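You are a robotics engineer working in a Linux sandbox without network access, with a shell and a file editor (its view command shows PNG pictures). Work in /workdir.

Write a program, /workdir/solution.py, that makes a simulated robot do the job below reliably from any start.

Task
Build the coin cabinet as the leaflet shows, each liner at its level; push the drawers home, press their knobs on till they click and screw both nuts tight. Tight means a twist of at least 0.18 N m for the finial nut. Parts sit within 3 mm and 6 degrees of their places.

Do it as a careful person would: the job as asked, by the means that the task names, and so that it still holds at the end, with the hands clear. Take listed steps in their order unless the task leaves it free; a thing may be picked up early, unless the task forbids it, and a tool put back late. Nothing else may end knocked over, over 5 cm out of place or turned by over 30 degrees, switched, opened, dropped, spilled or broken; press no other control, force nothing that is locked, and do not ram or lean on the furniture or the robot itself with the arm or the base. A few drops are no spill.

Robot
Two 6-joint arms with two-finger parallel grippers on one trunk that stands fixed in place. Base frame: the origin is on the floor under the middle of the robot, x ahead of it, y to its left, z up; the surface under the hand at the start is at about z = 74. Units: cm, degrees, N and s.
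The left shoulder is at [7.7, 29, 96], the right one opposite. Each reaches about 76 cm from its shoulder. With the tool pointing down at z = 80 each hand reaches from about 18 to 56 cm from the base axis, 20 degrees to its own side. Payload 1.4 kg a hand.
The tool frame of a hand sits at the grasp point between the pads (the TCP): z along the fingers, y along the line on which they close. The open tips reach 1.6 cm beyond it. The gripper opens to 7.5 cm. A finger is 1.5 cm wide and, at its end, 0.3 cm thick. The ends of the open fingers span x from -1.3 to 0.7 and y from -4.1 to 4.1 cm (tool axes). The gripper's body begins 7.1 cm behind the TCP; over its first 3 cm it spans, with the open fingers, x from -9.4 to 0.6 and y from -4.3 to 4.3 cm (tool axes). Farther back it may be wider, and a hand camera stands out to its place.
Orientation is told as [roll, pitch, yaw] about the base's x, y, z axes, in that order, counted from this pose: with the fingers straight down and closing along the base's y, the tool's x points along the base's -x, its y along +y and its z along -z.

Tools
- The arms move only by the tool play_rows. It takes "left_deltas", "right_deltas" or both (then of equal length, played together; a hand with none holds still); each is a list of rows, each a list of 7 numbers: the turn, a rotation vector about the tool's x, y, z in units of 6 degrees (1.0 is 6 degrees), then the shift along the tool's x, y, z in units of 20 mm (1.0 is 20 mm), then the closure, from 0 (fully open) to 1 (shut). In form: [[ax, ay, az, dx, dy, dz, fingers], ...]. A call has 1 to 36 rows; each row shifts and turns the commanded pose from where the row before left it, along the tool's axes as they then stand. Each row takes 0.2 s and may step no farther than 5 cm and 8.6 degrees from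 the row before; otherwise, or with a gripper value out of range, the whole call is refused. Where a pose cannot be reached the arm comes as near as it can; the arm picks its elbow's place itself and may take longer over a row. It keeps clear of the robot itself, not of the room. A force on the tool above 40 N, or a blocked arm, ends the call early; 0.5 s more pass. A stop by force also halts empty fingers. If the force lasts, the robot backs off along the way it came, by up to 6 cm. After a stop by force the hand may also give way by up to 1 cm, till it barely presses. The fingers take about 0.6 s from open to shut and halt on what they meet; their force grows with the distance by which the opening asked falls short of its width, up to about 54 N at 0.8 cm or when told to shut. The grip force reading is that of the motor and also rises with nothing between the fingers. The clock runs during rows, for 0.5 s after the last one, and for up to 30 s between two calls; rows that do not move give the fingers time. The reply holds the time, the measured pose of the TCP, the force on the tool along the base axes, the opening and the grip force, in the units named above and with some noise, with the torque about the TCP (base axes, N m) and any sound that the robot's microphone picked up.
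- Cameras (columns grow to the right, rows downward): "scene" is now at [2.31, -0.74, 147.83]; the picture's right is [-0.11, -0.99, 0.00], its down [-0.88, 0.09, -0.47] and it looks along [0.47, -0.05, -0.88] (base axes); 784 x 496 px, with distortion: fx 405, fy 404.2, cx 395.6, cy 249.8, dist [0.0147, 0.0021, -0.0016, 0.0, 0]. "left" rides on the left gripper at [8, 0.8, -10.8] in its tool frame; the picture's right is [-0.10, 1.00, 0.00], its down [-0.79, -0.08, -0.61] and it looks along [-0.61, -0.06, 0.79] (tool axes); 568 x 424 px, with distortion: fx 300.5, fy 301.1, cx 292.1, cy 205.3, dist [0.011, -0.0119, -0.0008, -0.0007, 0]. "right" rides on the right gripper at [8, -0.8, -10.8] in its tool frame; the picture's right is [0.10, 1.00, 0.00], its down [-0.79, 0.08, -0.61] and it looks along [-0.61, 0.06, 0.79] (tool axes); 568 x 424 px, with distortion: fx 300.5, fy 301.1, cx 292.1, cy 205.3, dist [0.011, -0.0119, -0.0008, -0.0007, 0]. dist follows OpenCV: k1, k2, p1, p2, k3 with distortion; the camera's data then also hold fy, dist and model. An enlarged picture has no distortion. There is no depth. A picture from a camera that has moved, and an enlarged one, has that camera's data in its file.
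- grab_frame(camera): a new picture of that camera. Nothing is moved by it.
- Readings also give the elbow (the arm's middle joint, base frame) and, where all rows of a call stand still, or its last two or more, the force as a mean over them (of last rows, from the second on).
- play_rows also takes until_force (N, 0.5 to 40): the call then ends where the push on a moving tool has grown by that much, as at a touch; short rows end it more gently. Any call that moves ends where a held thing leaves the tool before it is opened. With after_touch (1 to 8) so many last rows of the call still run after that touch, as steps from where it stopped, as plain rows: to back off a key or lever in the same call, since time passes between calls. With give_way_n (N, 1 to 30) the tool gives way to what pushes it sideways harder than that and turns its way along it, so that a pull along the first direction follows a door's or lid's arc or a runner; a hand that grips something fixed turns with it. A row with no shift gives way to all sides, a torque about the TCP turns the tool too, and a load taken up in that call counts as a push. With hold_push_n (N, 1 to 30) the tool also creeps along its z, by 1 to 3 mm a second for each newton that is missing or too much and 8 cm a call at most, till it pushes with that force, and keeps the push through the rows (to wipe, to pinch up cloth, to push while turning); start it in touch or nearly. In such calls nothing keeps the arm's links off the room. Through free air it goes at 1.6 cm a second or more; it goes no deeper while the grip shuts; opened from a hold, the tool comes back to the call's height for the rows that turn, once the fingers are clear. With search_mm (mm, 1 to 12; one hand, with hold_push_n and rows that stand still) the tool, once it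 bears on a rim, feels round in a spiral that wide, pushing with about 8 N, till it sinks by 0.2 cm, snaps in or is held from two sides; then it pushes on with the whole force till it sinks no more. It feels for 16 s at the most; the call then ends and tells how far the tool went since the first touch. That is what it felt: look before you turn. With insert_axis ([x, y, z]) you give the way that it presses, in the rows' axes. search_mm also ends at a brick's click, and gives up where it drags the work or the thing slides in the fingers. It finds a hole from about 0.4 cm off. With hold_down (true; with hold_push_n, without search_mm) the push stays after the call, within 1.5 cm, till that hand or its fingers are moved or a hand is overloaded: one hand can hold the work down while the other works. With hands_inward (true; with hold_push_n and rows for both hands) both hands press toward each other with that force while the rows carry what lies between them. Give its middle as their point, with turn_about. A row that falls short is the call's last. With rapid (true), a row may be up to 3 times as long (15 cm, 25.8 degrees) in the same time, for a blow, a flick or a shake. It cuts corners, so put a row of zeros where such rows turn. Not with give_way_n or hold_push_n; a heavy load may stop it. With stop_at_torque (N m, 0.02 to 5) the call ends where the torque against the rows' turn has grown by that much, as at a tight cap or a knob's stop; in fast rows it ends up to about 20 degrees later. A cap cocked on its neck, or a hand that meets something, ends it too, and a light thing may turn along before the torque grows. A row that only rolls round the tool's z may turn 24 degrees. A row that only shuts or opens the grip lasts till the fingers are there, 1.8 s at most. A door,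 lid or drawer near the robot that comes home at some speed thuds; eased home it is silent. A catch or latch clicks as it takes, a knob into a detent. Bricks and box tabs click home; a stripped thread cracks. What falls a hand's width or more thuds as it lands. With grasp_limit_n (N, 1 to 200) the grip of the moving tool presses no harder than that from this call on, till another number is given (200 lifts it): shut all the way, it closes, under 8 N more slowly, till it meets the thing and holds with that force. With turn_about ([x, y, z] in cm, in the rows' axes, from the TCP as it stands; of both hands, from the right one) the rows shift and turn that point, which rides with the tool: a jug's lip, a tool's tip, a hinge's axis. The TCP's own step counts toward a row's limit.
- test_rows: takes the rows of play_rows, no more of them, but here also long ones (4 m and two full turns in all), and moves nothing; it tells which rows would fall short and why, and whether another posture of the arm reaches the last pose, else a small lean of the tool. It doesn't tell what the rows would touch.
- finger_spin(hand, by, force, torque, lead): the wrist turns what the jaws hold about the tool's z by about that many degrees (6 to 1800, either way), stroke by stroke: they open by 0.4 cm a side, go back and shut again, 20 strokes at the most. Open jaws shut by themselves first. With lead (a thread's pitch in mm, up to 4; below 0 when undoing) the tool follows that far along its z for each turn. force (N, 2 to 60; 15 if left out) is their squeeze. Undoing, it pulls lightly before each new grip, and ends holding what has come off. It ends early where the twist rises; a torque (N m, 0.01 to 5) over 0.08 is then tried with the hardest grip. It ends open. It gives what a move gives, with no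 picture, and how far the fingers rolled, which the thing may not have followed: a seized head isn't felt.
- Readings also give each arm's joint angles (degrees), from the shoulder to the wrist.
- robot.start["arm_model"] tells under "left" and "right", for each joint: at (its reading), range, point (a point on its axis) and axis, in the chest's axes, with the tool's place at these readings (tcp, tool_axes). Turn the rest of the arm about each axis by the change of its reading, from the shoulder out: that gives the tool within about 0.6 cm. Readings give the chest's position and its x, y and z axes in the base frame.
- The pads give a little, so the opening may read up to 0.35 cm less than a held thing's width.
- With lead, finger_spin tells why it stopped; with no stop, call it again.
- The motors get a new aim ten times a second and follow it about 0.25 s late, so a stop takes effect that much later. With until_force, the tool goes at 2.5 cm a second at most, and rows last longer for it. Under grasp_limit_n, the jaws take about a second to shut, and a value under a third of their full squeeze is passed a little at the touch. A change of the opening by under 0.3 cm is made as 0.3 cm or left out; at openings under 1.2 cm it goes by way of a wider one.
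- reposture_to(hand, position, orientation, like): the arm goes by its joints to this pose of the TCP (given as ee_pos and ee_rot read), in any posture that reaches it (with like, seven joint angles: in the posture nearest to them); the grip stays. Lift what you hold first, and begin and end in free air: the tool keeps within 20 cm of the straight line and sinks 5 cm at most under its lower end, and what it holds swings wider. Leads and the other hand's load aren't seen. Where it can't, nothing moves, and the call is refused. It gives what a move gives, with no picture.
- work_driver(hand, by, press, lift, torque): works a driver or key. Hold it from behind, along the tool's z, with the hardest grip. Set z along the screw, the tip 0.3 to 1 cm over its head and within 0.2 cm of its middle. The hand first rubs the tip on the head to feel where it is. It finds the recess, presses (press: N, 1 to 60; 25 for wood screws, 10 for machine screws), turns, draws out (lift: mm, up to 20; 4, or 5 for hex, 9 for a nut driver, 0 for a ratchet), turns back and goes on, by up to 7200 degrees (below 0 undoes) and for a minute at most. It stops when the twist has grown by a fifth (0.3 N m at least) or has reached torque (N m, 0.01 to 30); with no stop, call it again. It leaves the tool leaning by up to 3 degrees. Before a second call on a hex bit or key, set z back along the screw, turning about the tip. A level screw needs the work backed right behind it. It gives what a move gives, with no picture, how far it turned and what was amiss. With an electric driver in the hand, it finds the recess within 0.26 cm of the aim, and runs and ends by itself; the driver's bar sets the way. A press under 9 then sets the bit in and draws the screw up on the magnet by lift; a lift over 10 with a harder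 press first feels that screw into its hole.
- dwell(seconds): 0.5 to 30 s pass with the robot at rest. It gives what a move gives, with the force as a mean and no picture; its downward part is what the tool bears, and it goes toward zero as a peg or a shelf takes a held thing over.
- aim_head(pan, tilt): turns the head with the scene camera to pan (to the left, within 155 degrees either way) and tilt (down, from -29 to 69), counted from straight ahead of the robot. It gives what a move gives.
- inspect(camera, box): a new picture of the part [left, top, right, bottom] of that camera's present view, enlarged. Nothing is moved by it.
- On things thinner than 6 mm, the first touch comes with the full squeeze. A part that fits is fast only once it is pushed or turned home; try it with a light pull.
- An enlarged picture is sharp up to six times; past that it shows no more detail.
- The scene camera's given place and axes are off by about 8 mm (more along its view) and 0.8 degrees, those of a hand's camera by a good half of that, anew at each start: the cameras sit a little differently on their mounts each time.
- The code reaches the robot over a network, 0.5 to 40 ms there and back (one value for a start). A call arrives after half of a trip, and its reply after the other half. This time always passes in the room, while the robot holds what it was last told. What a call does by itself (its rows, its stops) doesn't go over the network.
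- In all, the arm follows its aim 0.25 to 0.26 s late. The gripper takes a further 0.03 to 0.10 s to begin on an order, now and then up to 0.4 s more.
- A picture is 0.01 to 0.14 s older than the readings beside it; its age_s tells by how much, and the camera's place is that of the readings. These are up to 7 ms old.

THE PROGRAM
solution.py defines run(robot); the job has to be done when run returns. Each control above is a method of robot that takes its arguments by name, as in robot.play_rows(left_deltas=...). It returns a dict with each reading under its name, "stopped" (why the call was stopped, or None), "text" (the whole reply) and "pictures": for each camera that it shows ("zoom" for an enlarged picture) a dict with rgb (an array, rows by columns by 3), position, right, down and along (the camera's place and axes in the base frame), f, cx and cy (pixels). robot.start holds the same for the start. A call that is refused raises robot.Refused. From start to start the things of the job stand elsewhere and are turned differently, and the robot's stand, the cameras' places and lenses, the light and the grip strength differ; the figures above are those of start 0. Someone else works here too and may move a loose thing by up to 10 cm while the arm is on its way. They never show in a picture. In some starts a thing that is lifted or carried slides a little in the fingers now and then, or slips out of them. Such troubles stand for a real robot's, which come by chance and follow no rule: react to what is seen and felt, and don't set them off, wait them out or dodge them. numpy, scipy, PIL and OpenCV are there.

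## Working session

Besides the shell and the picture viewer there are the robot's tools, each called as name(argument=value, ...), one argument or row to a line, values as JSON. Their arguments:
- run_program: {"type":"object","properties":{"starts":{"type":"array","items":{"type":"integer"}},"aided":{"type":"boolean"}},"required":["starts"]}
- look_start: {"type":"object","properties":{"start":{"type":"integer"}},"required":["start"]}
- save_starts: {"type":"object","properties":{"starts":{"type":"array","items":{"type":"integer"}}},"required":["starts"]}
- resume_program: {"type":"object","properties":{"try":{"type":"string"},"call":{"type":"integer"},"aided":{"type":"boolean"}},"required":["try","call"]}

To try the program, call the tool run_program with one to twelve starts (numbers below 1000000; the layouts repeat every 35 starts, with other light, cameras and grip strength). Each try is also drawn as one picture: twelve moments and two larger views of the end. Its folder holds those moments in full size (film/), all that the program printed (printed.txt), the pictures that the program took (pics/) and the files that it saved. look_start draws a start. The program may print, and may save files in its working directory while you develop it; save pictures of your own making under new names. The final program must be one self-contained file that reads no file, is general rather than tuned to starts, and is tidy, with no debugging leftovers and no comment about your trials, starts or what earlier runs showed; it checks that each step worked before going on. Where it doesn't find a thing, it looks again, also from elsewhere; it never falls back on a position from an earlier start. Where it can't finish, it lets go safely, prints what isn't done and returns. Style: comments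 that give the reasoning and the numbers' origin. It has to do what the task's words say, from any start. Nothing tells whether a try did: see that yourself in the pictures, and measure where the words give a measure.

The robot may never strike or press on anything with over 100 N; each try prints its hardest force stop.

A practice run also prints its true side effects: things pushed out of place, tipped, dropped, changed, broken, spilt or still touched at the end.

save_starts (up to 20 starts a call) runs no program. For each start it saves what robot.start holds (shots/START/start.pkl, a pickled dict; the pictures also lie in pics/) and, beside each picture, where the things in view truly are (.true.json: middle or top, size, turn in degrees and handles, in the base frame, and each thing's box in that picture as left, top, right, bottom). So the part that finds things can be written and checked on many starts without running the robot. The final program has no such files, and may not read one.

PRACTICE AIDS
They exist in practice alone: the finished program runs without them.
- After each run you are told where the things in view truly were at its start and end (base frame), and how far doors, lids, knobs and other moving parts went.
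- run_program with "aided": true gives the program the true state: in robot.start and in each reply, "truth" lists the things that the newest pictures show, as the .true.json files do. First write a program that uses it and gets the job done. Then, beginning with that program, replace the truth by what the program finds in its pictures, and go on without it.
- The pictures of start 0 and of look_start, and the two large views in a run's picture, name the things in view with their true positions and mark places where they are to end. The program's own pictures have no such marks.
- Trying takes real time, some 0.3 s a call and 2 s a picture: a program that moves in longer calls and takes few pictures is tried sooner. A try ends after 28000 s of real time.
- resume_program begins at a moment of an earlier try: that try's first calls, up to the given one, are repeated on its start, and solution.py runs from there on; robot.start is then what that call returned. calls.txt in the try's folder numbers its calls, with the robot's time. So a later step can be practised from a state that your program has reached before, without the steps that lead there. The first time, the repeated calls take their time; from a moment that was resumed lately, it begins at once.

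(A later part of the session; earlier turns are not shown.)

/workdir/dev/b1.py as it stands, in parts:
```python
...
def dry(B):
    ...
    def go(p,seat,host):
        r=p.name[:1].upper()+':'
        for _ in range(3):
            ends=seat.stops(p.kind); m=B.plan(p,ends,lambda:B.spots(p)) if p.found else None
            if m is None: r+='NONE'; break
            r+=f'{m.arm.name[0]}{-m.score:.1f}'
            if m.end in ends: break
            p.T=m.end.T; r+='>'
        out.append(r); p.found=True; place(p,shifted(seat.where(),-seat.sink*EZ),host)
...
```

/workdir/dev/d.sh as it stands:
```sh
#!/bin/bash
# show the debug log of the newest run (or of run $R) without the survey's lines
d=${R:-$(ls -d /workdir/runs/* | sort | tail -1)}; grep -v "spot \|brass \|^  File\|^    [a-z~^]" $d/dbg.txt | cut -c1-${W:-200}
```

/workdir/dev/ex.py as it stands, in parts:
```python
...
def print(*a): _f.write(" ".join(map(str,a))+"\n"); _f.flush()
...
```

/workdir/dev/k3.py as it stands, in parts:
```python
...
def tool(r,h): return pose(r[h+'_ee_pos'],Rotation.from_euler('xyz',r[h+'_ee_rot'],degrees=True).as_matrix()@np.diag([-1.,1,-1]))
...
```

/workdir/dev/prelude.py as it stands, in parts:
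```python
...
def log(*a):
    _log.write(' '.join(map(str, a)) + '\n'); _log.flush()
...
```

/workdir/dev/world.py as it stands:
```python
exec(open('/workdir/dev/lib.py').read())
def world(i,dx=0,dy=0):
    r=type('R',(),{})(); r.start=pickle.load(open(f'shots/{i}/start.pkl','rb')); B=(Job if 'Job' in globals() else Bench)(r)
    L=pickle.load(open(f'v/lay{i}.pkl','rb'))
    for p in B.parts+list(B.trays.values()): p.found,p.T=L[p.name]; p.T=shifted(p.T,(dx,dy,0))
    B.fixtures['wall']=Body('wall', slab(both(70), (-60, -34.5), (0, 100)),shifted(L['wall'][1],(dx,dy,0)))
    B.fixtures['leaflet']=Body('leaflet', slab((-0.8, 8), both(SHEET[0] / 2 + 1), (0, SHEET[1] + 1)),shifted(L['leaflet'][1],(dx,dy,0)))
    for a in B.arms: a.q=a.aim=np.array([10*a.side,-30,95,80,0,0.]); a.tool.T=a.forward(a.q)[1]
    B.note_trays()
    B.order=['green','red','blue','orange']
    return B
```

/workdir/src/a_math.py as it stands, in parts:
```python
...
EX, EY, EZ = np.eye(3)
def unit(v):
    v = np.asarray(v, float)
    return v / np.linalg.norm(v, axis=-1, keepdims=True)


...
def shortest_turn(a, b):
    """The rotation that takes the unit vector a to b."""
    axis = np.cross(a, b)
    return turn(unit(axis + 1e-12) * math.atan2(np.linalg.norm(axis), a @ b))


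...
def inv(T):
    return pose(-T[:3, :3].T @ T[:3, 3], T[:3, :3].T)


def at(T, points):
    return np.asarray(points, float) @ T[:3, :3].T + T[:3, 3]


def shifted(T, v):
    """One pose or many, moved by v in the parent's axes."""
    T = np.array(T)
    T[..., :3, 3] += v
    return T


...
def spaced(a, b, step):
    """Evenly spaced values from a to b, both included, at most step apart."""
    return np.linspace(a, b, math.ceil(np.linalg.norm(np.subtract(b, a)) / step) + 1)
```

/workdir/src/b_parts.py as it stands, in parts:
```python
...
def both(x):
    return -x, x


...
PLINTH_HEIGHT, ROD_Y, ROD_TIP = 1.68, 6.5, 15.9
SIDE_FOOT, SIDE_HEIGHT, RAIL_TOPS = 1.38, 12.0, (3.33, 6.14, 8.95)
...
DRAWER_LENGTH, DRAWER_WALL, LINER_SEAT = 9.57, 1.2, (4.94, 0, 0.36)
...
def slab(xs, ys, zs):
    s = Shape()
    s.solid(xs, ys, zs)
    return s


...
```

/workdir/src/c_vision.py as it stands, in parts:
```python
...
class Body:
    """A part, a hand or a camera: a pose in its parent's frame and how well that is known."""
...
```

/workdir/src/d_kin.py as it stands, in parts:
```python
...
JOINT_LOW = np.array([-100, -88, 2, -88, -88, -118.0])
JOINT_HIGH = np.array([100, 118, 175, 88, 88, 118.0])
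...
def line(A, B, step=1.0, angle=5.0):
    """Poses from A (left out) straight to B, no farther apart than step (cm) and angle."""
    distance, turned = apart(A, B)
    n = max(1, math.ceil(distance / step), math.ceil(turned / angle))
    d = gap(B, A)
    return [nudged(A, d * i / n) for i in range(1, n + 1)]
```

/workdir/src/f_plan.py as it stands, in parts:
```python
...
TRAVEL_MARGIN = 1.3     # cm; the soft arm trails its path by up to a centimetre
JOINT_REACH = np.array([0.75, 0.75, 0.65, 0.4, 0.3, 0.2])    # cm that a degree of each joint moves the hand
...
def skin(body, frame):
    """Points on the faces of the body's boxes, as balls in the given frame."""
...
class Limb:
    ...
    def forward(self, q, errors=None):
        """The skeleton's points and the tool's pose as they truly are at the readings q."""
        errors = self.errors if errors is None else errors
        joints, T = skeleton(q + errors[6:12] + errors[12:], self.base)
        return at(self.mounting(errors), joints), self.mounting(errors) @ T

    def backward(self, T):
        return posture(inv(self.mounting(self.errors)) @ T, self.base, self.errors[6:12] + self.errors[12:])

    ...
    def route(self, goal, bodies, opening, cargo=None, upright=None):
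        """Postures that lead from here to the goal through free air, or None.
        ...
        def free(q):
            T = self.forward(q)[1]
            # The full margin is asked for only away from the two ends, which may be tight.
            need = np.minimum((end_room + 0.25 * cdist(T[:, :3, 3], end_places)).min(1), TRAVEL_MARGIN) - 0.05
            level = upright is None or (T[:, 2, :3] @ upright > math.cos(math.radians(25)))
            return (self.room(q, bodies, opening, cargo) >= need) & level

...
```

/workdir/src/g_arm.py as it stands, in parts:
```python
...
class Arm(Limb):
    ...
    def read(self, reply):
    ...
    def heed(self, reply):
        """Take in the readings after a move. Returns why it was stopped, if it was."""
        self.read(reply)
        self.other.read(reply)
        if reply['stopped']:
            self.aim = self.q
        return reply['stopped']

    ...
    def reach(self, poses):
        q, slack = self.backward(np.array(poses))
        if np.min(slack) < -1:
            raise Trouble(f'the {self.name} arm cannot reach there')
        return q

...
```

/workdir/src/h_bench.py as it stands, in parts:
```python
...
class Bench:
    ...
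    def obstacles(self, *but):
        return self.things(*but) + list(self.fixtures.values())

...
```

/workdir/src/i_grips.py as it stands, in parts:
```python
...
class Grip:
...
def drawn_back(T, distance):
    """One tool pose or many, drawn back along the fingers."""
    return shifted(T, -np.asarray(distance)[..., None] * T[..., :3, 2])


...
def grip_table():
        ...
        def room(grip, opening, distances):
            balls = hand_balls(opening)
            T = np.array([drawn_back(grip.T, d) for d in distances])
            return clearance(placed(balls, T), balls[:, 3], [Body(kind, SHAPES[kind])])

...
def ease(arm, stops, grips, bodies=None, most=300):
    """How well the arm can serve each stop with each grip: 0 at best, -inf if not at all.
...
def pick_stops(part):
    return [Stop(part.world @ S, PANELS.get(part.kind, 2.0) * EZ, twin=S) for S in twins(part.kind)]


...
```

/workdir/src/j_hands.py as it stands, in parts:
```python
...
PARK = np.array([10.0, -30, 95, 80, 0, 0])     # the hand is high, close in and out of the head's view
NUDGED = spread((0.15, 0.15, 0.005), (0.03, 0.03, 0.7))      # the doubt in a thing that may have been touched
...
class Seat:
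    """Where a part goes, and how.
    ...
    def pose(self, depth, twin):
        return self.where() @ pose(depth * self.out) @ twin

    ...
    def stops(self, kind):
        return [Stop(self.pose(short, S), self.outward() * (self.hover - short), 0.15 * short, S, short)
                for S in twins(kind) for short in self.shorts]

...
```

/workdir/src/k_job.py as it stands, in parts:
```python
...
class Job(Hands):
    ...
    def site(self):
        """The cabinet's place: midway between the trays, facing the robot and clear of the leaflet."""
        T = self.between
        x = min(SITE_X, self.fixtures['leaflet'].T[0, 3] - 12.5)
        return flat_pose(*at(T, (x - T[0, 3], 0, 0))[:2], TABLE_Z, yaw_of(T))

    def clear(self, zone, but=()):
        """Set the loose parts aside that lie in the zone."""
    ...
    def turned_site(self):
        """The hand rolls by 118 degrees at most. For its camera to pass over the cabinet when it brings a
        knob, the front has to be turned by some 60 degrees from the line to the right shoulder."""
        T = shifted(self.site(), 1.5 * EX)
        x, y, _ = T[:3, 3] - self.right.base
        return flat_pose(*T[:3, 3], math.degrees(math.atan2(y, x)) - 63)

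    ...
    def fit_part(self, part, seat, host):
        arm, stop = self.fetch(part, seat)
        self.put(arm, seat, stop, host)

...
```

run_program(
  starts=[0,1],
)

```text
start 0: the program ran to its end; ended at 37 s after 27 calls; force stops 0; side effects: none; picture: runs/024_start0/film.png
truly, at the start (base frame, cm): cabinet plinth middle [51.1, -2.7, 82.0], turned -92.0 degrees; cabinet side middle [52.9, 35.8, 80.8], turned 179.0 degrees; cabinet side middle [52.6, 17.8, 80.8], turned 179.0 degrees; cabinet back middle [58.2, 26.8, 80.5], turned -91.0 degrees; coin drawer middle [31.9, 34.6, 75.9], turned -91.0 degrees; dime liner middle [42.1, -19.7, 75.7], turned -90.0 degrees; coin drawer middle [31.7, 19.6, 75.9], turned -91.0 degrees; cent liner middle [28.6, -13.6, 75.7], turned -116.0 degrees; coin drawer middle [44.3, 34.5, 75.9], turned -91.0 degrees; nickel liner middle [42.1, -32.7, 75.7], turned -90.0 degrees; coin drawer middle [44.1, 19.5, 75.9], turned -91.0 degrees; quarter liner middle [31.3, -32.7, 75.7], turned -90.0 degrees; cabinet top middle [54.3, -22.3, 76.8], turned -90.0 degrees; name board middle [58.7, -39.0, 76.8], turned -90.0 degrees; drawer knob middle [30.6, -45.1, 75.7], turned -134.0 degrees; drawer knob middle [34.7, -42.7, 76.1], turned -90.0 degrees
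truly, at the end (base frame, cm): cabinet plinth middle [51.1, -2.7, 82.0], turned -92.0 degrees; cabinet side middle [52.9, 35.8, 80.8], turned 179.0 degrees; cabinet side middle [52.6, 17.8, 80.8], turned 179.0 degrees; cabinet back middle [58.2, 26.8, 80.5], turned -91.0 degrees; coin drawer middle [31.9, 34.6, 75.9], turned -91.0 degrees; dime liner middle [42.1, -19.7, 75.7], turned -90.0 degrees; coin drawer middle [31.7, 19.6, 75.9], turned -91.0 degrees; cent liner middle [28.6, -13.6, 75.7], turned -116.0 degrees; coin drawer middle [44.3, 34.5, 75.9], turned -91.0 degrees; nickel liner middle [42.1, -32.7, 75.7], turned -90.0 degrees; coin drawer middle [44.1, 19.5, 75.9], turned -91.0 degrees; quarter liner middle [31.3, -32.7, 75.7], turned -90.0 degrees; cabinet top middle [54.3, -22.3, 76.8], turned -90.0 degrees; name board middle [58.7, -39.0, 76.8], turned -90.0 degrees; drawer knob middle [30.6, -45.1, 75.7], turned -134.0 degrees; drawer knob middle [34.7, -42.7, 76.1], turned -90.0 degrees
failed at plinth ~~~~~~^^^^^^^^^^^^^
  File "solution.py", line 2027, in set_aside
    raise Trouble(f'there is no place to set the {part.name} aside')
<run_path>.Trouble: there is no place to set the red liner aside

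start 1: the program ran to its end; ended at 416 s after 356 calls; force stops 0; side effects: cc drawer1 is still touched; picture: runs/024_start1/film.png
truly, at the start (base frame, cm): cabinet plinth middle [58.1, -1.8, 82.0], turned -89.0 degrees; cabinet side middle [58.2, 36.0, 80.8], turned 180.0 degrees; cabinet side middle [58.2, 18.0, 80.8], turned -180.0 degrees; cabinet back middle [63.7, 27.0, 80.5], turned -90.0 degrees; coin drawer middle [37.3, 34.5, 75.9], turned -90.0 degrees; dime liner middle [46.2, -22.1, 75.7], turned 94.0 degrees; coin drawer middle [37.3, 19.5, 75.9], turned -90.0 degrees; cent liner middle [36.3, -19.7, 75.7], turned -90.0 degrees; coin drawer middle [49.7, 34.5, 75.9], turned -90.0 degrees; nickel liner middle [46.6, -34.8, 75.7], turned 93.0 degrees; coin drawer middle [49.7, 19.5, 75.9], turned -90.0 degrees; quarter liner middle [35.0, -34.3, 75.7], turned -107.0 degrees; cabinet top middle [59.3, -22.3, 76.8], turned -90.0 degrees; name board middle [63.7, -39.0, 76.8], turned -90.0 degrees; drawer knob middle [34.5, -42.7, 76.1], turned -90.0 degrees; drawer knob middle [39.7, -42.7, 76.1], turned -90.0 degrees
truly, at the end (base frame, cm): cabinet plinth middle [39.4, -1.4, 82.0], turned -112.0 degrees; cabinet side middle [41.8, 4.4, 81.4], turned -111.0 degrees; cabinet side middle [37.1, -7.2, 81.4], turned 68.0 degrees; cabinet back middle [43.9, -3.3, 81.5], turned -112.0 degrees; coin drawer middle [37.2, 34.8, 75.9], turned -92.0 degrees; dime liner middle [46.2, -22.1, 75.7], turned 94.0 degrees; coin drawer middle [36.9, 19.7, 77.9], turned -92.0 degrees; cent liner middle [36.3, -19.7, 75.7], turned -90.0 degrees; coin drawer middle [49.6, 34.4, 75.9], turned -92.0 degrees; nickel liner middle [46.6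, -34.8, 75.7], turned 93.0 degrees; coin drawer middle [49.2, 19.4, 75.9], turned -92.0 degrees; quarter liner middle [35.0, -34.3, 75.7], turned -107.0 degrees; cabinet top middle [59.3, -22.3, 76.8], turned -90.0 degrees; name board middle [63.7, -39.0, 76.8], turned -90.0 degrees; drawer knob middle [34.5, -42.7, 76.1], turned -90.0 degrees; drawer knob middle [39.7, -42.7, 76.1], turned -90.0 degrees
failed at liner 1 ^^^^^^^^^^^^^^^^^^^^^^^^^^^^^^^^^^^^^^^^^^^^^^^^^
  File "solution.py", line 1886, in travel
    raise Trouble(f'the {arm.name} arm has no free way')
<run_path>.Trouble: the right arm has no free way
```

```bash
cd /workdir; W=170 dev/d.sh | grep -v "   step\|^travel\|^      [a-z]\|wiggle" | tail -n +8
```

```text
errors [-0.38 -0.11 -0.04  0.13 -0.13 -0.31] [-0.12 -0.05 -0.03 -1.38  2.42  1.46  0.    0.    0.01  0.15  0.05 -0.06]
 look #3 c24 True right [0.92 0.04 0.09 1.38 1.12 4.16] | 96 86 86 93 87 96 95
 look #4 c26 True right [-0.26 -0.05  0.04 -0.23  0.37 -0.06] | 87 84 100 80 94 92 78
errors [ 1.14 -0.13  0.19  0.13  0.22  0.38] [ 0.15  0.1   0.03  0.87  0.53 -3.7   0.   -0.02  0.01  0.25 -0.09 -0.01]
=== CHECKPOINT plinth call 27 real 37 t 36.8
plinth True 18.53044625573323 1.1358672352657493
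GRIP left -0.03646140755326441 [0. 0. 0.] z [ 0.85 -0.15 -0.5 ] x [-0.49  0.09 -0.87]
 look #5 c32 True left [-0.15  0.04 -0.14  1.04  0.3  -0.06] 
 at grip, miss [ 0.03  0.   -0.02 -0.07 -0.23  0.18] opening 2.30
 closed 0.52 [ 0.03  0.03 -0.01 -0.02 -0.24  0.07]
GRIP right -0.03409441484743997 [0. 0. 0.] z [ 0.7   0.12 -0.71] x [-0.7  -0.12 -0.71]
 look #6 c41 True right [-0.12 -0.26 -0.25 -0.63  0.41  0.44] 
 at grip, miss [-0.06 -0.05 -0.04  0.04  0.08 -0.45] opening 2.30
 closed 0.52 [ 0.07 -0.11 -0.03 -0.08 -0.13 -0.38]
 carried [ 0.49 -0.38  0.51 -2.   -2.4   0.81] [ 0.22 -0.44  0.39 -0.21 -0.95 -1.89] [0.52, 0.55]
 look #7 c55 True left [-0.01  0.05 -0.21  0.66 -0.04 -0.06] right [ 0.14 -0.06 -0.2  -0.62 -0.35  0.1 ] 
plinth True 1.0563486316639235 3.735214943082667
=== CHECKPOINT draw left call 58 real 67 t 82.4
DRAW 12.77496193203553
GRIP left -1.0434306406063092 [-0.34  0.   11.43] z [ 0.42  0.   -0.91] x [-0.  1. -0.]
 look #8 c62 True left [-0.03  0.22  0.23 -0.06 -0.19  0.32] 
 look #9 c67 True left [ 0.04 -0.07  0.   -0.13  0.01 -0.23] 
 at grip, miss [ 0.02 -0.01 -0.08  0.24 -0.19  0.22] opening 2.99
 closed 1.15 [-0.35  0.03 -0.25  0.09  0.78  0.67]
 look #10 c76 True left [-0.07  0.01  0.13  0.09  0.12  0.15] 
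DRAW 0.7534448517593333
=== CHECKPOINT left side call 76 real 87 t 104.8
TAKE left side left score -0.8 tcp [ 1.82  0.   11.25] z [ 0.5   0.   -0.87] x [-0.87  0.   -0.5 ] to [39.07  4.36 75.42] 4
 look #11 c80 True left [ 0.14  0.06 -0.07  0.08 -0.49  0.05] 
 at grip, miss [-0.   -0.02 -0.08 -0.07 -0.04  0.25] opening 3.12
 closed 1.33 [-0.02 -0.03 -0.08 -0.17  0.05  0.19]
PUT left side left [39.07  4.36 75.42] 0
 watch right from [ -3.6  -17.55  -4.78] sine 1.00 [np.float64(0.82), np.float64(0.96)]
 look #12 c94 True left [-0.16 -0.02 -0.17  0.12  0.18 -0.12] right [ 0.11  0.03 -0.03 -0.06 -0.03 -0.56] 
  line up: miss 0.78 [-0.66  0.29 -0.21  0.5   1.02 -0.66]
 look #13 c101 True left [-0.11 -0.07  0.01 -0.07  0.11 -0.24] right [ 0.05  0.05 -0.02  0.04  0.04  0.08] 
  line up: miss 0.26 [-0.14 -0.03 -0.14 -0.08  0.53 -0.48]
 look #14 c138 True left [ 0.02 -0.09  0.16 -0.23 -0.08  0.1 ] right [-0.04  0.02  0.06  0.05 -0.12  0.13] 
  fed in: off 0.20
 look #15 c144 True left [-0.04  0.11 -0.19  0.19  0.31  0.09] right [-0.02  0.01  0.03  0.04 -0.09  0.05] 
 placed left side off 0.24 [ 0.06  0.03  0.19 -0.13 -0.3   0.42]
=== CHECKPOINT right side call 144 real 132 t 174.0
TAKE right side right score -0.4 tcp [-4.12  0.   11.14] z [ 0.71  0.   -0.71] x [-0.71  0.   -0.71] to [40.05 -8.57 75.41] 4
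 look #16 c149 True right [-0.   -0.14 -0.26 -0.45 -0.02 -0.11] 
 at grip, miss [ 0.02  0.04  0.06  0.04 -0.03  0.18] opening 3.12
 closed 1.33 [ 0.05  0.05  0.09  0.14 -0.05 -0.02]
PUT right side right [40.06 -8.55 75.41] 0
 watch left from [ 5.54 17.65  2.18] sine 1.00 [np.float64(0.56), np.float64(0.56)]
 look #17 c159 True right [-0.08 -0.03  0.18  0.08  0.03  0.01] left [ 0.02  0.   -0.12  0.27  0.05  0.21] 
  line up: miss 0.70 [-0.53  0.12  0.3   0.17  1.37 -0.05]
 look #18 c164 True right [-0.08  0.09 -0.05 -0.04 -0.01  0.25] left [-0.02 -0.04  0.1   0.12 -0.02 -0.02] 
  line up: miss 0.15 [-0.05  0.06  0.09  0.1  -0.27  0.14]
 look #19 c197 True right [ 0.01  0.06 -0.02 -0.2  -0.25  0.46] left [ 0.05 -0.   -0.08 -0.09 -0.24 -0.2 ] 
  fed in: off 0.17
 look #20 c203 True right [-0.03 -0.14  0.1   0.07  0.11 -0.25] left [-0.02  0.05  0.04  0.04  0.18  0.09] 
 placed right side off 0.11 [ 0.01 -0.04  0.07 -0.24  0.19  0.19]
=== CHECKPOINT back call 203 real 179 t 235.8
TAKE back left score -0.9 tcp [ 0.   -2.52 11.29] z [ 0.   -0.64 -0.77] x [ 0.    0.77 -0.64] to [44.43 -1.67 75.73] 5
 look #21 c208 True left [ 0.13  0.02 -0.13 -0.15 -0.16  0.06] 
 at grip, miss [ 0.02  0.05  0.02  0.21 -0.14  0.3 ] opening 2.30
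 closed 0.41 [ 0.08  0.02  0.14  0.21 -0.14  0.31]
PUT back left [44.41 -1.79 75.73] 0
 watch right from [  6.95 -21.85   1.89] sine 0.99 [np.float64(0.82), np.float64(0.24), np.float64(0.78), np.float64(0.46)]
 look #22 c222 True left [-0.13 -0.05 -0.11  0.48  0.11  0.11] right [ 0.17  0.02 -0.09 -0.2  -0.16 -0.06] 
  line up: miss 0.62 [-0.36 -0.4   0.24  0.08  0.1  -0.4 ]
 look #23 c229 True left [-0.08 -0.03  0.1   0.08 -0.15 -0.07] right [ 0.03  0.03 -0.    0.05  0.01 -0.05] 
  line up: miss 0.50 [ 0.2  -0.17  0.38 -0.33 -0.52  0.1 ]
 look #24 c233 True left [-0.01  0.    0.01  0.    0.04 -0.02] right [-0.01  0.02  0.   -0.03  0.    0.03] 
  line up: miss 0.08 [-0.02  0.03 -0.06  0.11 -0.22  0.08]
 look #25 c259 True left [ 0.06  0.16  0.05 -0.03  0.01  0.26] right [ 0.01 -0.04 -0.01  0.01  0.01 -0.04] 
  fed in: off 0.33
 look #26 c265 True left [-0.12  0.06 -0.07  0.1   0.25 -0.09] right [-0.01 -0.01 -0.01 -0.04  0.06 -0.04] 
 placed back off 0.38 [ 0.24 -0.01  0.12  0.01 -0.39 -1.18]
=== CHECKPOINT left tray call 265 real 232 t 298.2
tray off [-11.79   0.44   0.06   0.5    1.06  -2.07]
GRIP left -0.6112353637481683 [-1.7  -0.    0.57] z [ 0.71  0.   -0.71] x [-0.71  0.   -0.71]
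 look #27 c270 True left [ 0.12 -0.14  0.02 -0.12 -0.46 -0.83] 
 pushed [ 0.08 -0.05  0.03 -0.04  0.02 -0.18] [-2.1 -0.4 -0.1]
 look #28 c282 True left [-0.04 -0.11 -0.22 -0.13  0.01 -0.35] 
tray off [ 0.35  0.33  0.03  0.47  1.07 -1.95]
=== CHECKPOINT turn call 282 real 247 t 323.9
cabinet 2.018595293858171 27.7209507761334
GRIP left -0.03320394075031805 [0. 0. 0.] z [ 0.7  -0.12 -0.71] x [-0.7   0.12 -0.71]
 look #29 c287 True left [ 0.02 -0.01 -0.02  0.03  0.01 -0.16] 
 at grip, miss [-0.01 -0.02  0.05  0.17  0.08  0.42] opening 2.30
 closed 0.52 [0.06 0.06 0.07 0.4  0.06 0.34]
GRIP right -0.03339745804322578 [0. 0. 0.] z [ 0.24  0.66 -0.71] x [-0.24 -0.66 -0.71]
 look #30 c295 True right [ 0.13 -0.1  -0.04 -0.42 -0.23 -0.5 ] 
 at grip, miss [-0.03 -0.02 -0.01  0.1   0.2   0.11] opening 2.30
 closed 0.52 [-0.    0.1  -0.01  0.25  0.05  0.04]
 carried [-1.3  -0.36 -0.12 -0.13  2.27 -1.56] [-0.86 -0.73 -0.15 -1.04  2.51 -0.53] [0.52, 0.52]
 look #31 c309 True left [-0.07  0.06  0.01  0.21  0.09  0.42] right [-0.12  0.04  0.03 -0.    0.18  0.15] 
cabinet 1.5798120243879443 2.9948739577259627
GRIP left -0.033148468451910086 [0. 0. 0.] z [ 0.35 -0.61 -0.71] x [-0.35  0.61 -0.71]
 look #32 c315 True left [ 0.05  0.17  0.04  0.24 -0.14  0.32] 
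 at grip, miss [ 0.05 -0.01  0.01  0.04 -0.09 -0.14] opening 2.30
 closed 0.52 [ 0.06 -0.    0.01  0.08 -0.15 -0.07]
GRIP right -0.03341315016735597 [0. 0. 0.] z [ 0.12  0.7  -0.71] x [-0.12 -0.7  -0.71]
 look #33 c326 True right [ 0.12 -0.11 -0.04 -0.3  -0.02 -0.41] 
 at grip, miss [-0.02  0.04  0.    0.19 -0.1   0.16] opening 2.30
 closed 0.52 [-0.02 -0.02 -0.08  0.13  0.06  0.1 ]
 carried [-1.31 -0.19 -0.1  -0.6   2.84 -1.04] [-0.99 -0.34 -0.22 -0.11  2.14 -0.1 ] [0.52, 0.52]
 look #34 c341 True left [-0.06  0.03  0.01  0.05 -0.07  0.23] right [ 0.05  0.01 -0.02 -0.23  0.06  0.04] 
=== CHECKPOINT liner 1 call 341 real 304 t 396.4
direct None
TAKE drawer 1 right score -6.7 tcp [ 0.4  -2.18  2.9 ] z [ 0.    0.5  -0.87] x [ 0.   -0.87 -0.5 ] to [52.59 -2.58 74.  ] -30
 look #35 c346 True right [ 0.28 -0.16 -0.15 -0.36 -0.23 -0.11] 
 at grip, miss [-0.05 -0.04 -0.07  0.04  0.1  -0.06] opening 2.59
 closed 0.7 [-0.04 -0.06 -0.09  0.04  0.1  -0.16]
PUT drawer 1 right [52.59 -2.58 74.  ] 0
Traceback (most recent call last):
<run_path>.Trouble: the right arm has no free way
```

```bash
cd /workdir && dev/pa <<'E'
@@ h_
<<<<
for y in both(7.5)]
====
for y in (7.5, -7.5)]
>>>>
@@ j_
<<<<
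        way = [plinth.T, shifted(plinth.T, lift)…        log(' carried'
====
        lags = np.zeros((2, 3))
        for way in ([plinth.T, shifted(plinth.T, lift), shifted(goal, lift)], [shifted(goal, lift), shifted(goal, -0.5 * EZ)]):
            way = [T for A, B in zip(way, way[1:]) for T in line(A, B, 0.9)]
            stopped = self.play_both([arm.reach([shifted(hold(T), lag * min(1, (i + 1) / 3)) for i, T in enumerate(way)])
                                      for arm, hold, lag in zip(self.arms, holds, lags)])
            if stopped:
                break
            # The load pulls the hands off their aims; that is made up for on the way down.
            lags[:, :2] = np.mean([(hold(way[-1]) - arm.tool.T)[:2, 3] for arm, hold in zip(self.arms, holds)], 0)
        log(' carried'
>>>>
<<<<
    def carry_plinth(self
====
    def play_both(self, aims):
        """Run both arms through as many aims. Returns why they were stopped, if they were."""
        for i in range(0, len(aims[0]), 36):
            rows = {arm.name + '_deltas': arm.rows(own[i:i + 36]) for arm, own in zip(self.arms, aims)}
            if stopped := self.left.heed(self.robot.play_rows(**rows)):
                self.right.aim = self.right.q
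                return stopped
        return None

    def carry_plinth(self
>>>>
<<<<
            if stopped:
                arm.aim = arm.q
====
            if stopped:
>>>>
<<<<
np.arange(-36, 37, 4)
====
np.arange(-56, 41, 4)
>>>>
@@ k_
<<<<
        """Lay the liner in the drawer. If no…        self.fit_part(liner, seat, drawer)
====
        self.fit_part(liner, Seat(lambda: drawer.world @ pose(LINER_SEAT), {drawer: NUDGED}, (DRAWER_WALL - LINER_SEAT[2],)), drawer)
>>>>
<<<<
            if distance < 1.5 and angle < 5:
                return
            for
====
            if distance < 2.5 and angle < 6:
                return
            for
>>>>
@@ dev/b1.py
<<<<
    B.drawers.sort(key=lambda d:(round(at(inv(B.between),d.T[:3,3])[0]/8),d.T[1,3]))
====
    def routes(p,m):
        a=m.arm; keep=p.T; r=''
        def tr(T):
            q=a.backward(T)[0]; cargo=up=None
            if a.held: cargo=skin(p,a.tool.T); up=p.T[:3,2] if p.kind=='drawer' else None
            w=a.route(q,B.obstacles(a.tool),m.grip.width+.8,cargo,up); put(T); return '' if w is not None else '!'
        def put(T): a.q=a.backward(T)[0]; a.tool.T=a.forward(a.q)[1]
        S=m.start.T@m.grip.T; E=m.end.T@m.grip.T
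        r+=tr(drawn_back(S,m.grip.back)).replace('!','?'); put(shifted(S,m.start.out+.3*EZ)); p.parent=a.tool; p.T=inv(m.grip.T); a.held=p
        r+=tr(shifted(E,m.end.out*(1+.3/np.linalg.norm(m.end.out)))); a.held=p.parent=None; p.T=m.end.T; put(drawn_back(E,m.grip.back+.3))
        r+=tr(a.forward(PARK*(a.side,1,1,1,1,1))[1]).replace('!','%'); p.T=keep
        return r
>>>>
<<<<
            r+=f'{m.arm.name[0]}{-m.score:.1f}'
====
            r+=f'{m.arm.name[0]}{-m.score:.1f}'+routes(p,m)
>>>>
<<<<
    B.grips=G; B.plinth.T=B.site(); out=[]
====
    B.grips=G; out=[]
>>>>
<<<<
    if 'extra' in globals(): extra(B,out,go)
====
    B.clear(Body('site', slab(both(7.3), both(9.2), (0, 15)), B.site())); B.plinth.T=B.site()
>>>>
E
cat > dev/dry.sh <<'E'
#!/bin/bash
cd /workdir; a=(); b=(); for i in "$@"; do if ((i%2)); then a+=($i); else b+=($i); fi; done
export OMP_NUM_THREADS=1 OPENBLAS_NUM_THREADS=1
python3 dev/b1.py ${a[@]} > v/o1.txt 2>&1 & python3 dev/b1.py ${b[@]} > v/o2.txt 2>&1; wait; cat v/o1.txt v/o2.txt | sort -n
E
chmod +x dev/dry.sh; dev/dry.sh $(seq 0 11)
```

```text
0 [43. -1.] aside r0.6 L:l0.5% R:r0.4 B:l0.7 G:r5.5>l1.8 D:l2.1 R:r1.1! D:l0.4 B:r3.7!>l0.1 D:l0.4! O:r3.8!>l0.1 D:l0.3 K:NONE K:NONE K:r1.1! K:r1.7! T:r0.1 N:r1.2 N:r0.9 B:r0.4 33s
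1 [49. -1.] L:l0.5% R:r0.5 B:l0.5 G:r5.3>l1.4 D:l1.5 R:r3.8>l0.3! D:l0.4 B:r4.0>l0.4 D:l0.3! O:r3.9>l0.3! D:l0.3! K:r5.9!%>r1.9 K:r1.2! K:r1.1! K:r6.5>r1.1! T:r0.2 N:r0.8 N:r0.8 B:r0.4 39s
2 [35. 14.] L:l3.2>l0.2% R:l0.2% B:l0.2 G:l0.1! D:l4.9>l1.8 R:l0.3! D:l4.7>r0.4 B:l0.2! D:l0.6! O:l0.3! D:l0.3 K:r6.7>r1.9 K:l2.9!% K:r2.4! K:r3.0! T:r0.2 N:r1.0 N:l0.9 B:r0.3 45s
3 [43. -2.] L:l0.5% R:r0.4 B:l0.7 G:r5.8>l2.3 D:l1.9 R:l2.1 D:l0.4 B:r3.7>l0.1 D:l0.4! O:r3.8!>l0.1 D:l0.3! K:NONE K:NONE K:r6.4!>r1.2 K:r1.0! T:r0.1 N:r0.8 N:r0.8 B:r0.4 31s
4 [43. 14.] aside r0.7 L:l3.3>l0.2% R:l0.2% B:l0.3 G:l2.4 D:NONE R:r3.7>l0.2 D:l1.1 B:l0.3! D:l0.5! O:l1.5 D:l0.3! K:r1.2!% K:r1.3!% K:r2.2! K:r2.5! T:r0.2 N:r1.0 N:l1.0 B:r0.4 38s
5 [45. -6.] L:l0.3% R:r0.3 B:l0.5 G:r0.2! D:r0.9 R:r1.3 D:l0.4 B:r4.4>l0.9! D:l0.3! O:r3.7>l0.2 D:l0.3 K:r6.5!>r1.8 K:r1.9! K:r1.7! K:r2.0! T:r0.1 N:r1.2 N:r0.8 B:r0.5 33s
6 [43. 10.] L:l1.3 R:l0.3% B:l0.2 G:NONE D:NONE R:l0.2 D:l0.4 B:l0.4! D:l0.7! O:l0.4 D:l0.3! K:r6.4!>r2.3 K:r2.3!% K:NONE K:r1.8! T:r0.2 N:r0.9 N:r0.9 B:r0.4 32s
7 [43.  3.] L:l0.9 R:l1.5% B:l0.4 G:r3.9>l0.3 D:l4.4!>r0.9! R:l0.2 D:l0.4 B:r3.7>l0.2! D:l0.5! O:l0.4 D:l0.3! K:r6.5!>r1.9 K:r2.2!% K:NONE K:r1.3! T:r0.1 N:r0.8 N:r0.9 B:r0.3 35s
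8 [44.  4.] L:l0.9 R:l1.0% B:l0.4 G:NONE D:NONE R:r0.3! D:l0.3 B:r3.7>l0.2 D:l0.5! O:l0.5 D:l0.3! K:r6.0!%>r1.9 K:r2.8!% K:r1.5! K:r1.3! T:r0.1 N:r0.8 N:r0.9 B:r0.3 36s
9 [39.  4.] L:l0.9 R:l1.4!% B:l0.4 G:r3.3!>l0.1 D:l4.1>l0.9 R:l0.2 D:l0.4 B:r3.3!>l0.1! D:l0.5! O:r3.6!>l0.1! D:l0.3 K:r6.3!%>r1.9 K:r1.7!% K:r2.4! K:r1.3! T:r0.1 N:r0.9 N:r0.9 B:r0.4 41s
10 [44.  9.] aside r0.7 L:l1.3 R:l0.3% B:l0.2 G:r3.8>l0.2 D:l4.4!>r0.9! R:r2.0! D:l0.4 B:l1.1! D:l0.7! O:l0.5 D:l0.3! K:r6.9>r2.2 K:NONE K:r2.3!% K:r1.7 T:r0.2 N:r3.6 N:r0.8 B:r0.4 28s
11 [38.  8.] L:l1.1 R:l0.3% B:l0.3 G:l0.2! D:l4.2>r0.9 R:l0.2 D:l0.4 B:l0.3! D:l0.7! O:r3.5>l0.2 D:l0.3! K:r2.1!% K:NONE K:r1.8! K:NONE T:r0.1 N:r1.3 N:r0.8 B:r0.3 32s
```

```bash
cd /workdir && cat > /tmp/dbg_route.py <<'E'
import sys
src=open('/workdir/dev/b1.py').read().replace("put(T); return '' if w is not None else '!'","""
            if w is None:
                ends=np.array([a.q,q]); print('FAIL',p.name,a.held is not None,a.room(ends,B.obstacles(a.tool),m.grip.width+.8,cargo),ends.round(),a.backward(T)[1].round(1),[ (b.name,a.room(ends,[b],m.grip.width+.8,cargo,False).round(2)) for b in B.obstacles(a.tool) if a.room(ends,[b],m.grip.width+.8,cargo,False).min()<1.2])
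            put(T); return '' if w is not None else '!'""".replace('\n','\n',1)).replace("cargo,up); \n","cargo,up)\n")
exec(src)
E
python3 /tmp/dbg_route.py 0 2>&1 | cut -c1-330
```

```text
FAIL left side False [0.9 1.3] [[-40.  20. 100.  36.  19. -36.]
 [ 10. -30.  95.  80.   0.  -0.]] 8.0 [('plinth', array([0.9, 1.3]))]
FAIL red liner True [1.   0.22] [[-51.  26. 120.  29.  30. -80.]
 [ 60.  57.  63.  32.  14. -26.]] 23.9 [('drawer 2', array([1.3 , 0.22])), ('wall', array([1. , 1.3]))]
FAIL blue liner True [1.3 1.3] [[  3.  32. 108.  42. -30.  93.]
 [ 60.  55.  69.  29.  14. -26.]] 29.2 []
FAIL drawer 3 True [1.3  1.26] [[  8.  27. 113.  42. -15.  99.]
 [-50.  16. 116.  41. -14.  64.]] 46.7 []
FAIL orange liner True [1.3 1.3] [[  4.  14. 136.  33. -30.  95.]
 [ 60.  55.  69.  29.  14. -26.]] 29.2 []
FAIL knob 3 True [1.3  1.06] [[ -5.  52.  88.  67. -24. -39.]
 [ 66.  39.  94.  47. -55.  90.]] 28.1 [('plate', array([1.3 , 1.06]))]
FAIL knob 4 True [1.3  0.94] [[-11.  15. 147.  -0.  47. -65.]
 [ 64.  24. 110.  28. -49.  87.]] 31.2 [('knob 3', array([1.3 , 1.05])), ('plate', array([1.3 , 0.94]))]
0 [43. -1.] aside r0.6 L:l0.5% R:r0.4 B:l0.7 G:r5.5>l1.8 D:l2.1 R:r1.1! D:l0.4 B:r3.7!>l0.1 D:l0.4! O:r3.8!>l0.1 D:l0.3 K:NONE K:NONE K:r1.1! K:r1.7! T:r0.1 N:r1.2 N:r0.9 B:r0.4 23s
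```

```bash
cd /workdir && dev/pa <<'E'
@@ f_
<<<<
            need = np.minimum((end_room + 0.25 * cdist…        return None
====
            need = np.minimum((end_room + 0.15 * cdist(T[:, :3, 3], end_places)).min(1), TRAVEL_MARGIN) - 0.05
            level = upright is None or (T[:, 2, :3] @ upright > math.cos(math.radians(25)))
            return (self.room(q, bodies, opening, cargo) >= need) & level

        def advance(a, b):
            """The farthest posture on the way from a to b that can be come to, and whether it is b."""
            q = spaced(a * JOINT_REACH, b * JOINT_REACH, 0.8) / JOINT_REACH
            for i in range(1, len(q), 12):
                good = free(q[i:i + 12])
                if not good.all():
                    return q[max(0, i + good.argmin() - 3)], False
            return b, True

        def grow(tree, target):
            """A tree is a list of ways from its root; the one that ends nearest to the target is carried on."""
            way = tree[cdist([target * JOINT_REACH], [w[-1] * JOINT_REACH for w in tree]).argmin()]
            end, arrived = advance(way[-1], target)
            if np.abs(end - way[-1]).max() > 0.1:
                tree += [way + [(way[-1] + end) / 2], way + [(way[-1] + end) / 2, end]]
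                way = tree[-1]
            return way, arrived

        def sample(scatter):
            """A posture near the straight way, with the hand drawn back and raised."""
            while True:
                q = ends[0] + np.clip(rng.uniform(-0.3, 1.3), 0, 1) * (ends[1] - ends[0]) + scatter * rng.normal(size=6)
                T = self.forward(q)[1]
                if upright is not None:
                    T[:3, :3] = shortest_turn(T[:3, :3] @ upright, EZ) @ T[:3, :3]
                inward = unit((self.base - T[:3, 3]) * (1, 1, 0))
                q, slack = self.backward(shifted(T, rng.random(3) ** 2 @ [22 * EZ, -10 * T[:3, 2], 15 * inward]))
                if slack > 2 or rng.random() < 0.02:
                    return np.clip(q, JOINT_LOW + 2, JOINT_HIGH - 2)

        if advance(*ends)[1]:
            return ends
        # Two trees grow from the ends, by turns toward a random posture and toward each other.
        rng, trees = np.random.default_rng(0), [[[q]] for q in ends]
        for i in range(500):
            mine = grow(trees[i % 2], sample(min(i / 6, 25)))[0]
            theirs, met = grow(trees[1 - i % 2], mine[-1])
            if met:
                rest, way = (mine + theirs[::-1])[::1 - 2 * (i % 2)], [ends[0]]
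                while len(rest) > 1:
                    rest = rest[next(k for k in range(len(rest) - 1, 0, -1) if k == 1 or advance(rest[0], rest[k])[1]):]
                    way.append(rest[0])
                return np.array(way)
        return None
>>>>
@@ 0_
<<<<
from scipy.sparse.csgraph import dijkstra
====
>>>>
@@ dev/b1.py
<<<<
put(T); return '' if w is not None else '!'
====
put(T); return '!' if w is None else "'"*max(0,len(w)-4)
>>>>
E
dev/dry.sh $(seq 0 11)
```

```text
0 [43. -1.] aside r0.6 L:l0.5% R:r0.4 B:l0.7 G:r5.5>l1.8 D:l2.1 R:r1.1 D:l0.4 B:r3.7>l0.1 D:l0.4 O:r3.8>l0.1 D:l0.3 K:NONE K:NONE K:r1.1! K:r1.7 T:r0.1 N:r1.2 N:r0.9 B:r0.4 20s
1 [49. -1.] L:l0.5% R:r0.5 B:l0.5 G:r5.3>l1.4 D:l1.5 R:r3.8>l0.3 D:l0.4 B:r4.0>l0.4 D:l0.3 O:r3.9>l0.3 D:l0.3 K:r5.9'>r1.9 K:r1.2' K:r1.1! K:r6.5>r1.1 T:r0.2 N:r0.8 N:r0.8 B:r0.4 25s
2 [35. 14.] L:l3.2>l0.2% R:l0.2% B:l0.2 G:l0.1 D:l4.9>l1.8 R:l0.3 D:l4.7>r0.4 B:l0.2 D:l0.6 O:l0.3 D:l0.3 K:r6.7>r1.9 K:l2.9! K:r2.4 K:r3.0 T:r0.2 N:r1.0 N:l0.9 B:r0.3 21s
3 [43. -2.] L:l0.5% R:r0.4 B:l0.7 G:r5.8>l2.3 D:l1.9 R:l2.1 D:l0.4 B:r3.7>l0.1 D:l0.4 O:r3.8>l0.1 D:l0.3 K:NONE K:NONE K:r6.4>r1.2 K:r1.0 T:r0.1 N:r0.8 N:r0.8 B:r0.4 15s
4 [43. 14.] aside r0.7 L:l3.3>l0.2% R:l0.2% B:l0.3' G:l2.4 D:NONE R:r3.7>l0.2 D:l1.1 B:l0.3 D:l0.5 O:l1.5 D:l0.3 K:r1.2!% K:r1.3! K:r2.2''' K:r2.5 T:r0.2 N:r1.0 N:l1.0 B:r0.4 40s
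5 [45. -6.] L:l0.3% R:r0.3 B:l0.5 G:r0.2 D:r0.9 R:r1.3 D:l0.4 B:r4.4>l0.9 D:l0.3 O:r3.7>l0.2 D:l0.3 K:r6.5>r1.8 K:r1.9 K:r1.7 K:r2.0 T:r0.1 N:r1.2 N:r0.8 B:r0.5 16s
6 [43. 10.] L:l1.3 R:l0.3% B:l0.2 G:NONE D:NONE R:l0.2 D:l0.4 B:l0.4 D:l0.7 O:l0.4 D:l0.3 K:r6.4>r2.3' K:r2.3 K:NONE K:r1.8 T:r0.2 N:r0.9 N:r0.9 B:r0.4 20s
7 [43.  3.] L:l0.9 R:l1.5% B:l0.4 G:r3.9>l0.3 D:l4.4>r0.9' R:l0.2 D:l0.4 B:r3.7>l0.2 D:l0.5 O:l0.4' D:l0.3 K:r6.5>r1.9 K:r2.2! K:NONE K:r1.3 T:r0.1 N:r0.8 N:r0.9 B:r0.3 22s
8 [44.  4.] L:l0.9 R:l1.0'% B:l0.4 G:NONE D:NONE R:r0.3 D:l0.3 B:r3.7>l0.2 D:l0.5 O:l0.5 D:l0.3 K:r6.0!>r1.9 K:r2.8 K:r1.5! K:r1.3 T:r0.1 N:r0.8 N:r0.9 B:r0.3 29s
9 [39.  4.] L:l0.9 R:l1.4% B:l0.4 G:r3.3>l0.1 D:l4.1>l0.9 R:l0.2 D:l0.4 B:r3.3>l0.1 D:l0.5 O:r3.6>l0.1 D:l0.3 K:r6.3'''>r1.9 K:r1.7! K:r2.4 K:r1.3 T:r0.1 N:r0.9 N:r0.9 B:r0.4 28s
10 [44.  9.] aside r0.7 L:l1.3 R:l0.3'% B:l0.2 G:r3.8>l0.2 D:l4.4>r0.9' R:r2.0' D:l0.4 B:l1.1 D:l0.7 O:l0.5 D:l0.3' K:r6.9>r2.2 K:NONE K:r2.3 K:r1.7 T:r0.2 N:r3.6 N:r0.8 B:r0.4 16s
11 [38.  8.] L:l1.1 R:l0.3'% B:l0.3 G:l0.2 D:l4.2>r0.9 R:l0.2 D:l0.4 B:l0.3 D:l0.7 O:r3.5>l0.2 D:l0.3 K:r2.1 K:NONE K:r1.8 K:NONE T:r0.1 N:r1.3 N:r0.8 B:r0.3 18s
```

```bash
cd /workdir && cat > /tmp/dbg_route.py <<'E'
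import sys
src=open('/workdir/dev/b1.py').read().replace("cargo,up); put(T); return","""cargo,up)
            if w is None:
                ends=np.array([a.q,q]); print('FAIL',p.name,a.held is not None,a.room(ends,B.obstacles(a.tool),m.grip.width+.8,cargo),*ends.round(),a.backward(T)[1].round(1),[ (b.name,a.room(ends,[b],m.grip.width+.8,cargo,False).round(2)) for b in B.obstacles(a.tool) if a.room(ends,[b],m.grip.width+.8,cargo,False).min()<1.2],a.tool.T[:3,3],a.tool.T[:3,2])
            put(T); return""")
exec(src)
E
python3 /tmp/dbg_route.py 0 8 2>&1 | cut -c1-330
```

```text
FAIL left side False [0.9 1.3] [-40.  20. 100.  36.  19. -36.] [ 10. -30.  95.  80.   0.  -0.] 8.0 [('plinth', array([0.9, 1.3]))] [39.79  5.2  90.18] [ 0.5  -0.   -0.87]
FAIL knob 3 True [1.3  1.06] [ -5.  52.  88.  67. -24. -39.] [ 66.  39.  94.  47. -55.  90.] 28.1 [('plate', array([1.3 , 1.06]))] [ 35.47 -42.18  79.9 ] [-0.45 -0.37 -0.82]
0 [43. -1.] aside r0.6 L:l0.5% R:r0.4 B:l0.7 G:r5.5>l1.8 D:l2.1 R:r1.1 D:l0.4 B:r3.7>l0.1 D:l0.4 O:r3.8>l0.1 D:l0.3 K:NONE K:NONE K:r1.1! K:r1.7 T:r0.1 N:r1.2 N:r0.9 B:r0.4 21s
FAIL right side False [0.9 1.3] [-48.  32.  83.  44.  21. -43.] [ 10. -30.  95.  80.   0.  -0.] 8.0 [('plinth', array([0.9, 1.3]))] [39.71 -2.06 90.18] [ 0.5  -0.   -0.87]
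FAIL knob 1 True [1.3 1.3] [-26.  33. 122. -19.   8.  -8.] [ 67.  50.  85.  52. -45. 100.] 18.4 [] [ 47.98 -48.2   78.27] [ 0.68 -0.18 -0.71]
FAIL knob 3 True [1.3  0.74] [  6.  33. 115.  21. -49.  75.] [ 72.  49.  83.  49. -40. -89.] 27.9 [('plate', array([1.3 , 1.16])), ('mast', array([1.3 , 0.74]))] [ 44.48 -35.95  79.44] [ 0.21 -0.74 -0.65]
8 [44.  4.] L:l0.9 R:l1.0'% B:l0.4 G:NONE D:NONE R:r0.3 D:l0.3 B:r3.7>l0.2 D:l0.5 O:l0.5 D:l0.3 K:r6.0!>r1.9 K:r2.8 K:r1.5! K:r1.3 T:r0.1 N:r0.8 N:r0.9 B:r0.3 22s
```

```bash
cd /workdir && cat > dev/b6.py <<'E'
exec(open('/workdir/dev/world.py').read())
G=grip_table()
def nm(x): return '(%.1f,%.0f)%s%+d%s'%(*x.T[:2,3],'X' if abs(x.T[0,1])>.9 else 'Y',round(math.degrees(math.asin(x.T[1,2] if abs(x.T[0,1])>.9 else x.T[0,2]))), '+' if x.T[:2,0].sum()>0 else '-')
for i in (6,8,0):
    B=world(i); B.plinth.T=B.turned_site()
    def fix(p,T): p.parent=B.plinth; p.T=T; p.found=True
    for s,y in zip(B.sides,(ROD_Y,-ROD_Y)): fix(s,pose((0,y,SIDE_FOOT)))
    fix(B.back,pose((4.81,0,PLINTH_HEIGHT))); d=B.drawers[0]; a=B.left; print(d.T[:3,3])
    for kind,st,but in (('green',Seat(lambda:d.T@pose(LINER_SEAT),{},(.84,)).stops('green')[:1],[]),('drawer',pick_stops(d),[d])):
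        g=G[kind]; s0=ease(a,st,g)[0]; s=ease(a,st,g,B.obstacles(*but),1000)[0]
        print(i,kind,' '.join('%s:%.1f/%.1f'%(nm(x),u,v) for x,u,v in sorted(zip(g,s0,s),key=lambda e:-e[1])[:12] if u>-9))
        for x,u,v in sorted(zip(g,s0,s),key=lambda e:-e[1])[:2]:
            q=a.backward(st[0].T@x.T)[0]; print('   ',q.round(),[(b.name,a.room(q[None],[b],x.width+.8,None,False).round(1)) for b in B.obstacles(*but) if a.room(q[None],[b],x.width+.8,None,False)<.6])
E
python3 dev/b6.py
```

```text
[27.06 45.56 74.69]
6 green (0.0,0)X+0-:-0.0/-0.1 (0.0,-0)X+15-:-0.0/-0.1 (0.0,0)X-15-:-0.0/-0.1 (0.0,-0)X+30-:-0.0/-0.0 (0.0,-1)X+45-:-0.0/-0.0 (0.0,-1)X+45+:-0.0/-inf (0.0,-1)X+60-:-0.0/-inf (0.0,0)X-30-:-0.0/-0.1 (0.0,-0)X+30+:-0.1/-0.1 (0.0,-0)X+15+:-0.2/-0.3 (0.0,1)X-45-:-0.6/-1.5 (0.0,0)X+0+:-1.0/-1.1
    [ 37.  28. 120.  31.   0. -53.] []
    [ 31.  22. 129.  21.  13. -59.] []
6 drawer (6.9,5)Y+15-:-0.0/-0.1 (9.3,-0)X+15-:-0.0/-0.2 (0.4,4)X+0-:-0.0/-0.0 (7.0,-5)Y+0-:-0.0/-0.2 (4.0,-5)Y+0-:-0.0/-0.2 (3.9,5)Y+15-:-0.0/-0.1 (0.4,2)X+0-:-0.0/-0.0 (4.0,5)Y+0-:-0.0/-0.1 (9.3,0)X+0-:-0.0/-0.2 (9.3,-0)X+30-:-0.0/-0.1 (0.4,-4)X-15-:-0.0/-0.0 (0.4,0)X+0-:-0.0/-0.0
    [ 37.  29. 118.  19.  -9.  36.] []
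    [ 27.  29. 119.  25.  14. -63.] [('left tray', array([0.6]))]
[28.01 40.63 74.73]
8 green (0.0,0)X+0-:-0.0/-0.1 (0.0,-0)X+15-:-0.0/-0.1 (0.0,0)X-15-:-0.0/-0.1 (0.0,-1)X+45+:-0.0/-inf (0.0,-0)X+30-:-0.0/-0.0 (0.0,-0)X+30+:-0.0/-0.1 (0.0,0)X-30-:-0.0/-0.1 (0.0,-1)X+45-:-0.0/-0.1 (0.0,-0)X+15+:-0.0/-0.1 (0.0,1)X-45-:-0.1/-1.1 (0.0,0)X+0+:-0.2/-0.2 (0.0,-1)X+60-:-0.7/-inf
    [ 29.  25. 125.  29.   0. -61.] []
    [ 21.  20. 132.  22.  14. -68.] []
8 drawer (6.9,5)Y+15-:-0.0/-0.1 (7.0,-5)Y+0-:-0.0/-0.2 (4.0,5)Y+0-:-0.0/-0.1 (9.3,0)X+0-:-0.0/-0.2 (4.0,-5)Y+0-:-0.0/-0.2 (7.0,5)Y+0-:-0.0/-0.1 (0.4,0)X-15-:-0.0/-0.0 (9.3,-0)X+15-:-0.0/-0.2 (0.4,4)X+0-:-0.0/-0.0 (0.4,-2)X-15-:-0.0/-0.0 (3.9,5)Y+15-:-0.0/-0.1 (0.4,2)X-15-:-0.0/-0.0
    [ 29.  26. 124.  16.  -7.  29.] []
    [  8.  31. 117.  31.   1.   9.] [('left tray', array([0.6]))]
[26.85 34.86 74.65]
0 green (0.0,0)X-15-:-0.0/-0.1 (0.0,-1)X+45+:-0.0/-inf (0.0,-0)X+30+:-0.0/-0.1 (0.0,0)X+0-:-0.0/-0.1 (0.0,0)X-30-:-0.0/-0.1 (0.0,-0)X+15-:-0.0/-0.1 (0.0,-0)X+15+:-0.0/-0.1 (0.0,1)X-45-:-0.0/-1.0 (0.0,0)X+0+:-0.0/-0.1 (0.0,-0)X+30-:-0.0/-0.1 (0.0,0)X-15+:-0.1/-0.2 (0.0,-1)X+45-:-0.5/-0.6
    [ 27.  27. 128.  32. -13. -61.] []
    [-23.  42. 127.  33.  41.  60.] [('left tray', array([-0.3])), ('drawer 1', array([0.2])), ('drawer 2', array([-1.])), ('table', array([0.4]))]
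0 drawer (7.0,-5)Y+0-:-0.0/-0.2 (7.0,5)Y+0-:-0.0/-0.1 (4.0,5)Y+0-:-0.0/-0.1 (9.3,0)X-15-:-0.0/-0.2 (4.0,-5)Y+0-:-0.0/-0.2 (9.3,0)X+0-:-0.0/-0.1 (9.3,-0)X+30+:-0.0/-inf (0.4,4)X-15-:-0.0/-0.0 (0.4,-2)X-30-:-0.0/-0.0 (0.4,0)X-30-:-0.0/-0.0 (6.9,5)Y+15-:-0.0/-0.1 (0.4,-3)X+45+:-0.0/-inf
    [ -1.  29. 121.  30.   0.  -1.] [('left tray', array([0.6]))]
    [ 17.  31. 117.  32.   0.  18.] []
```

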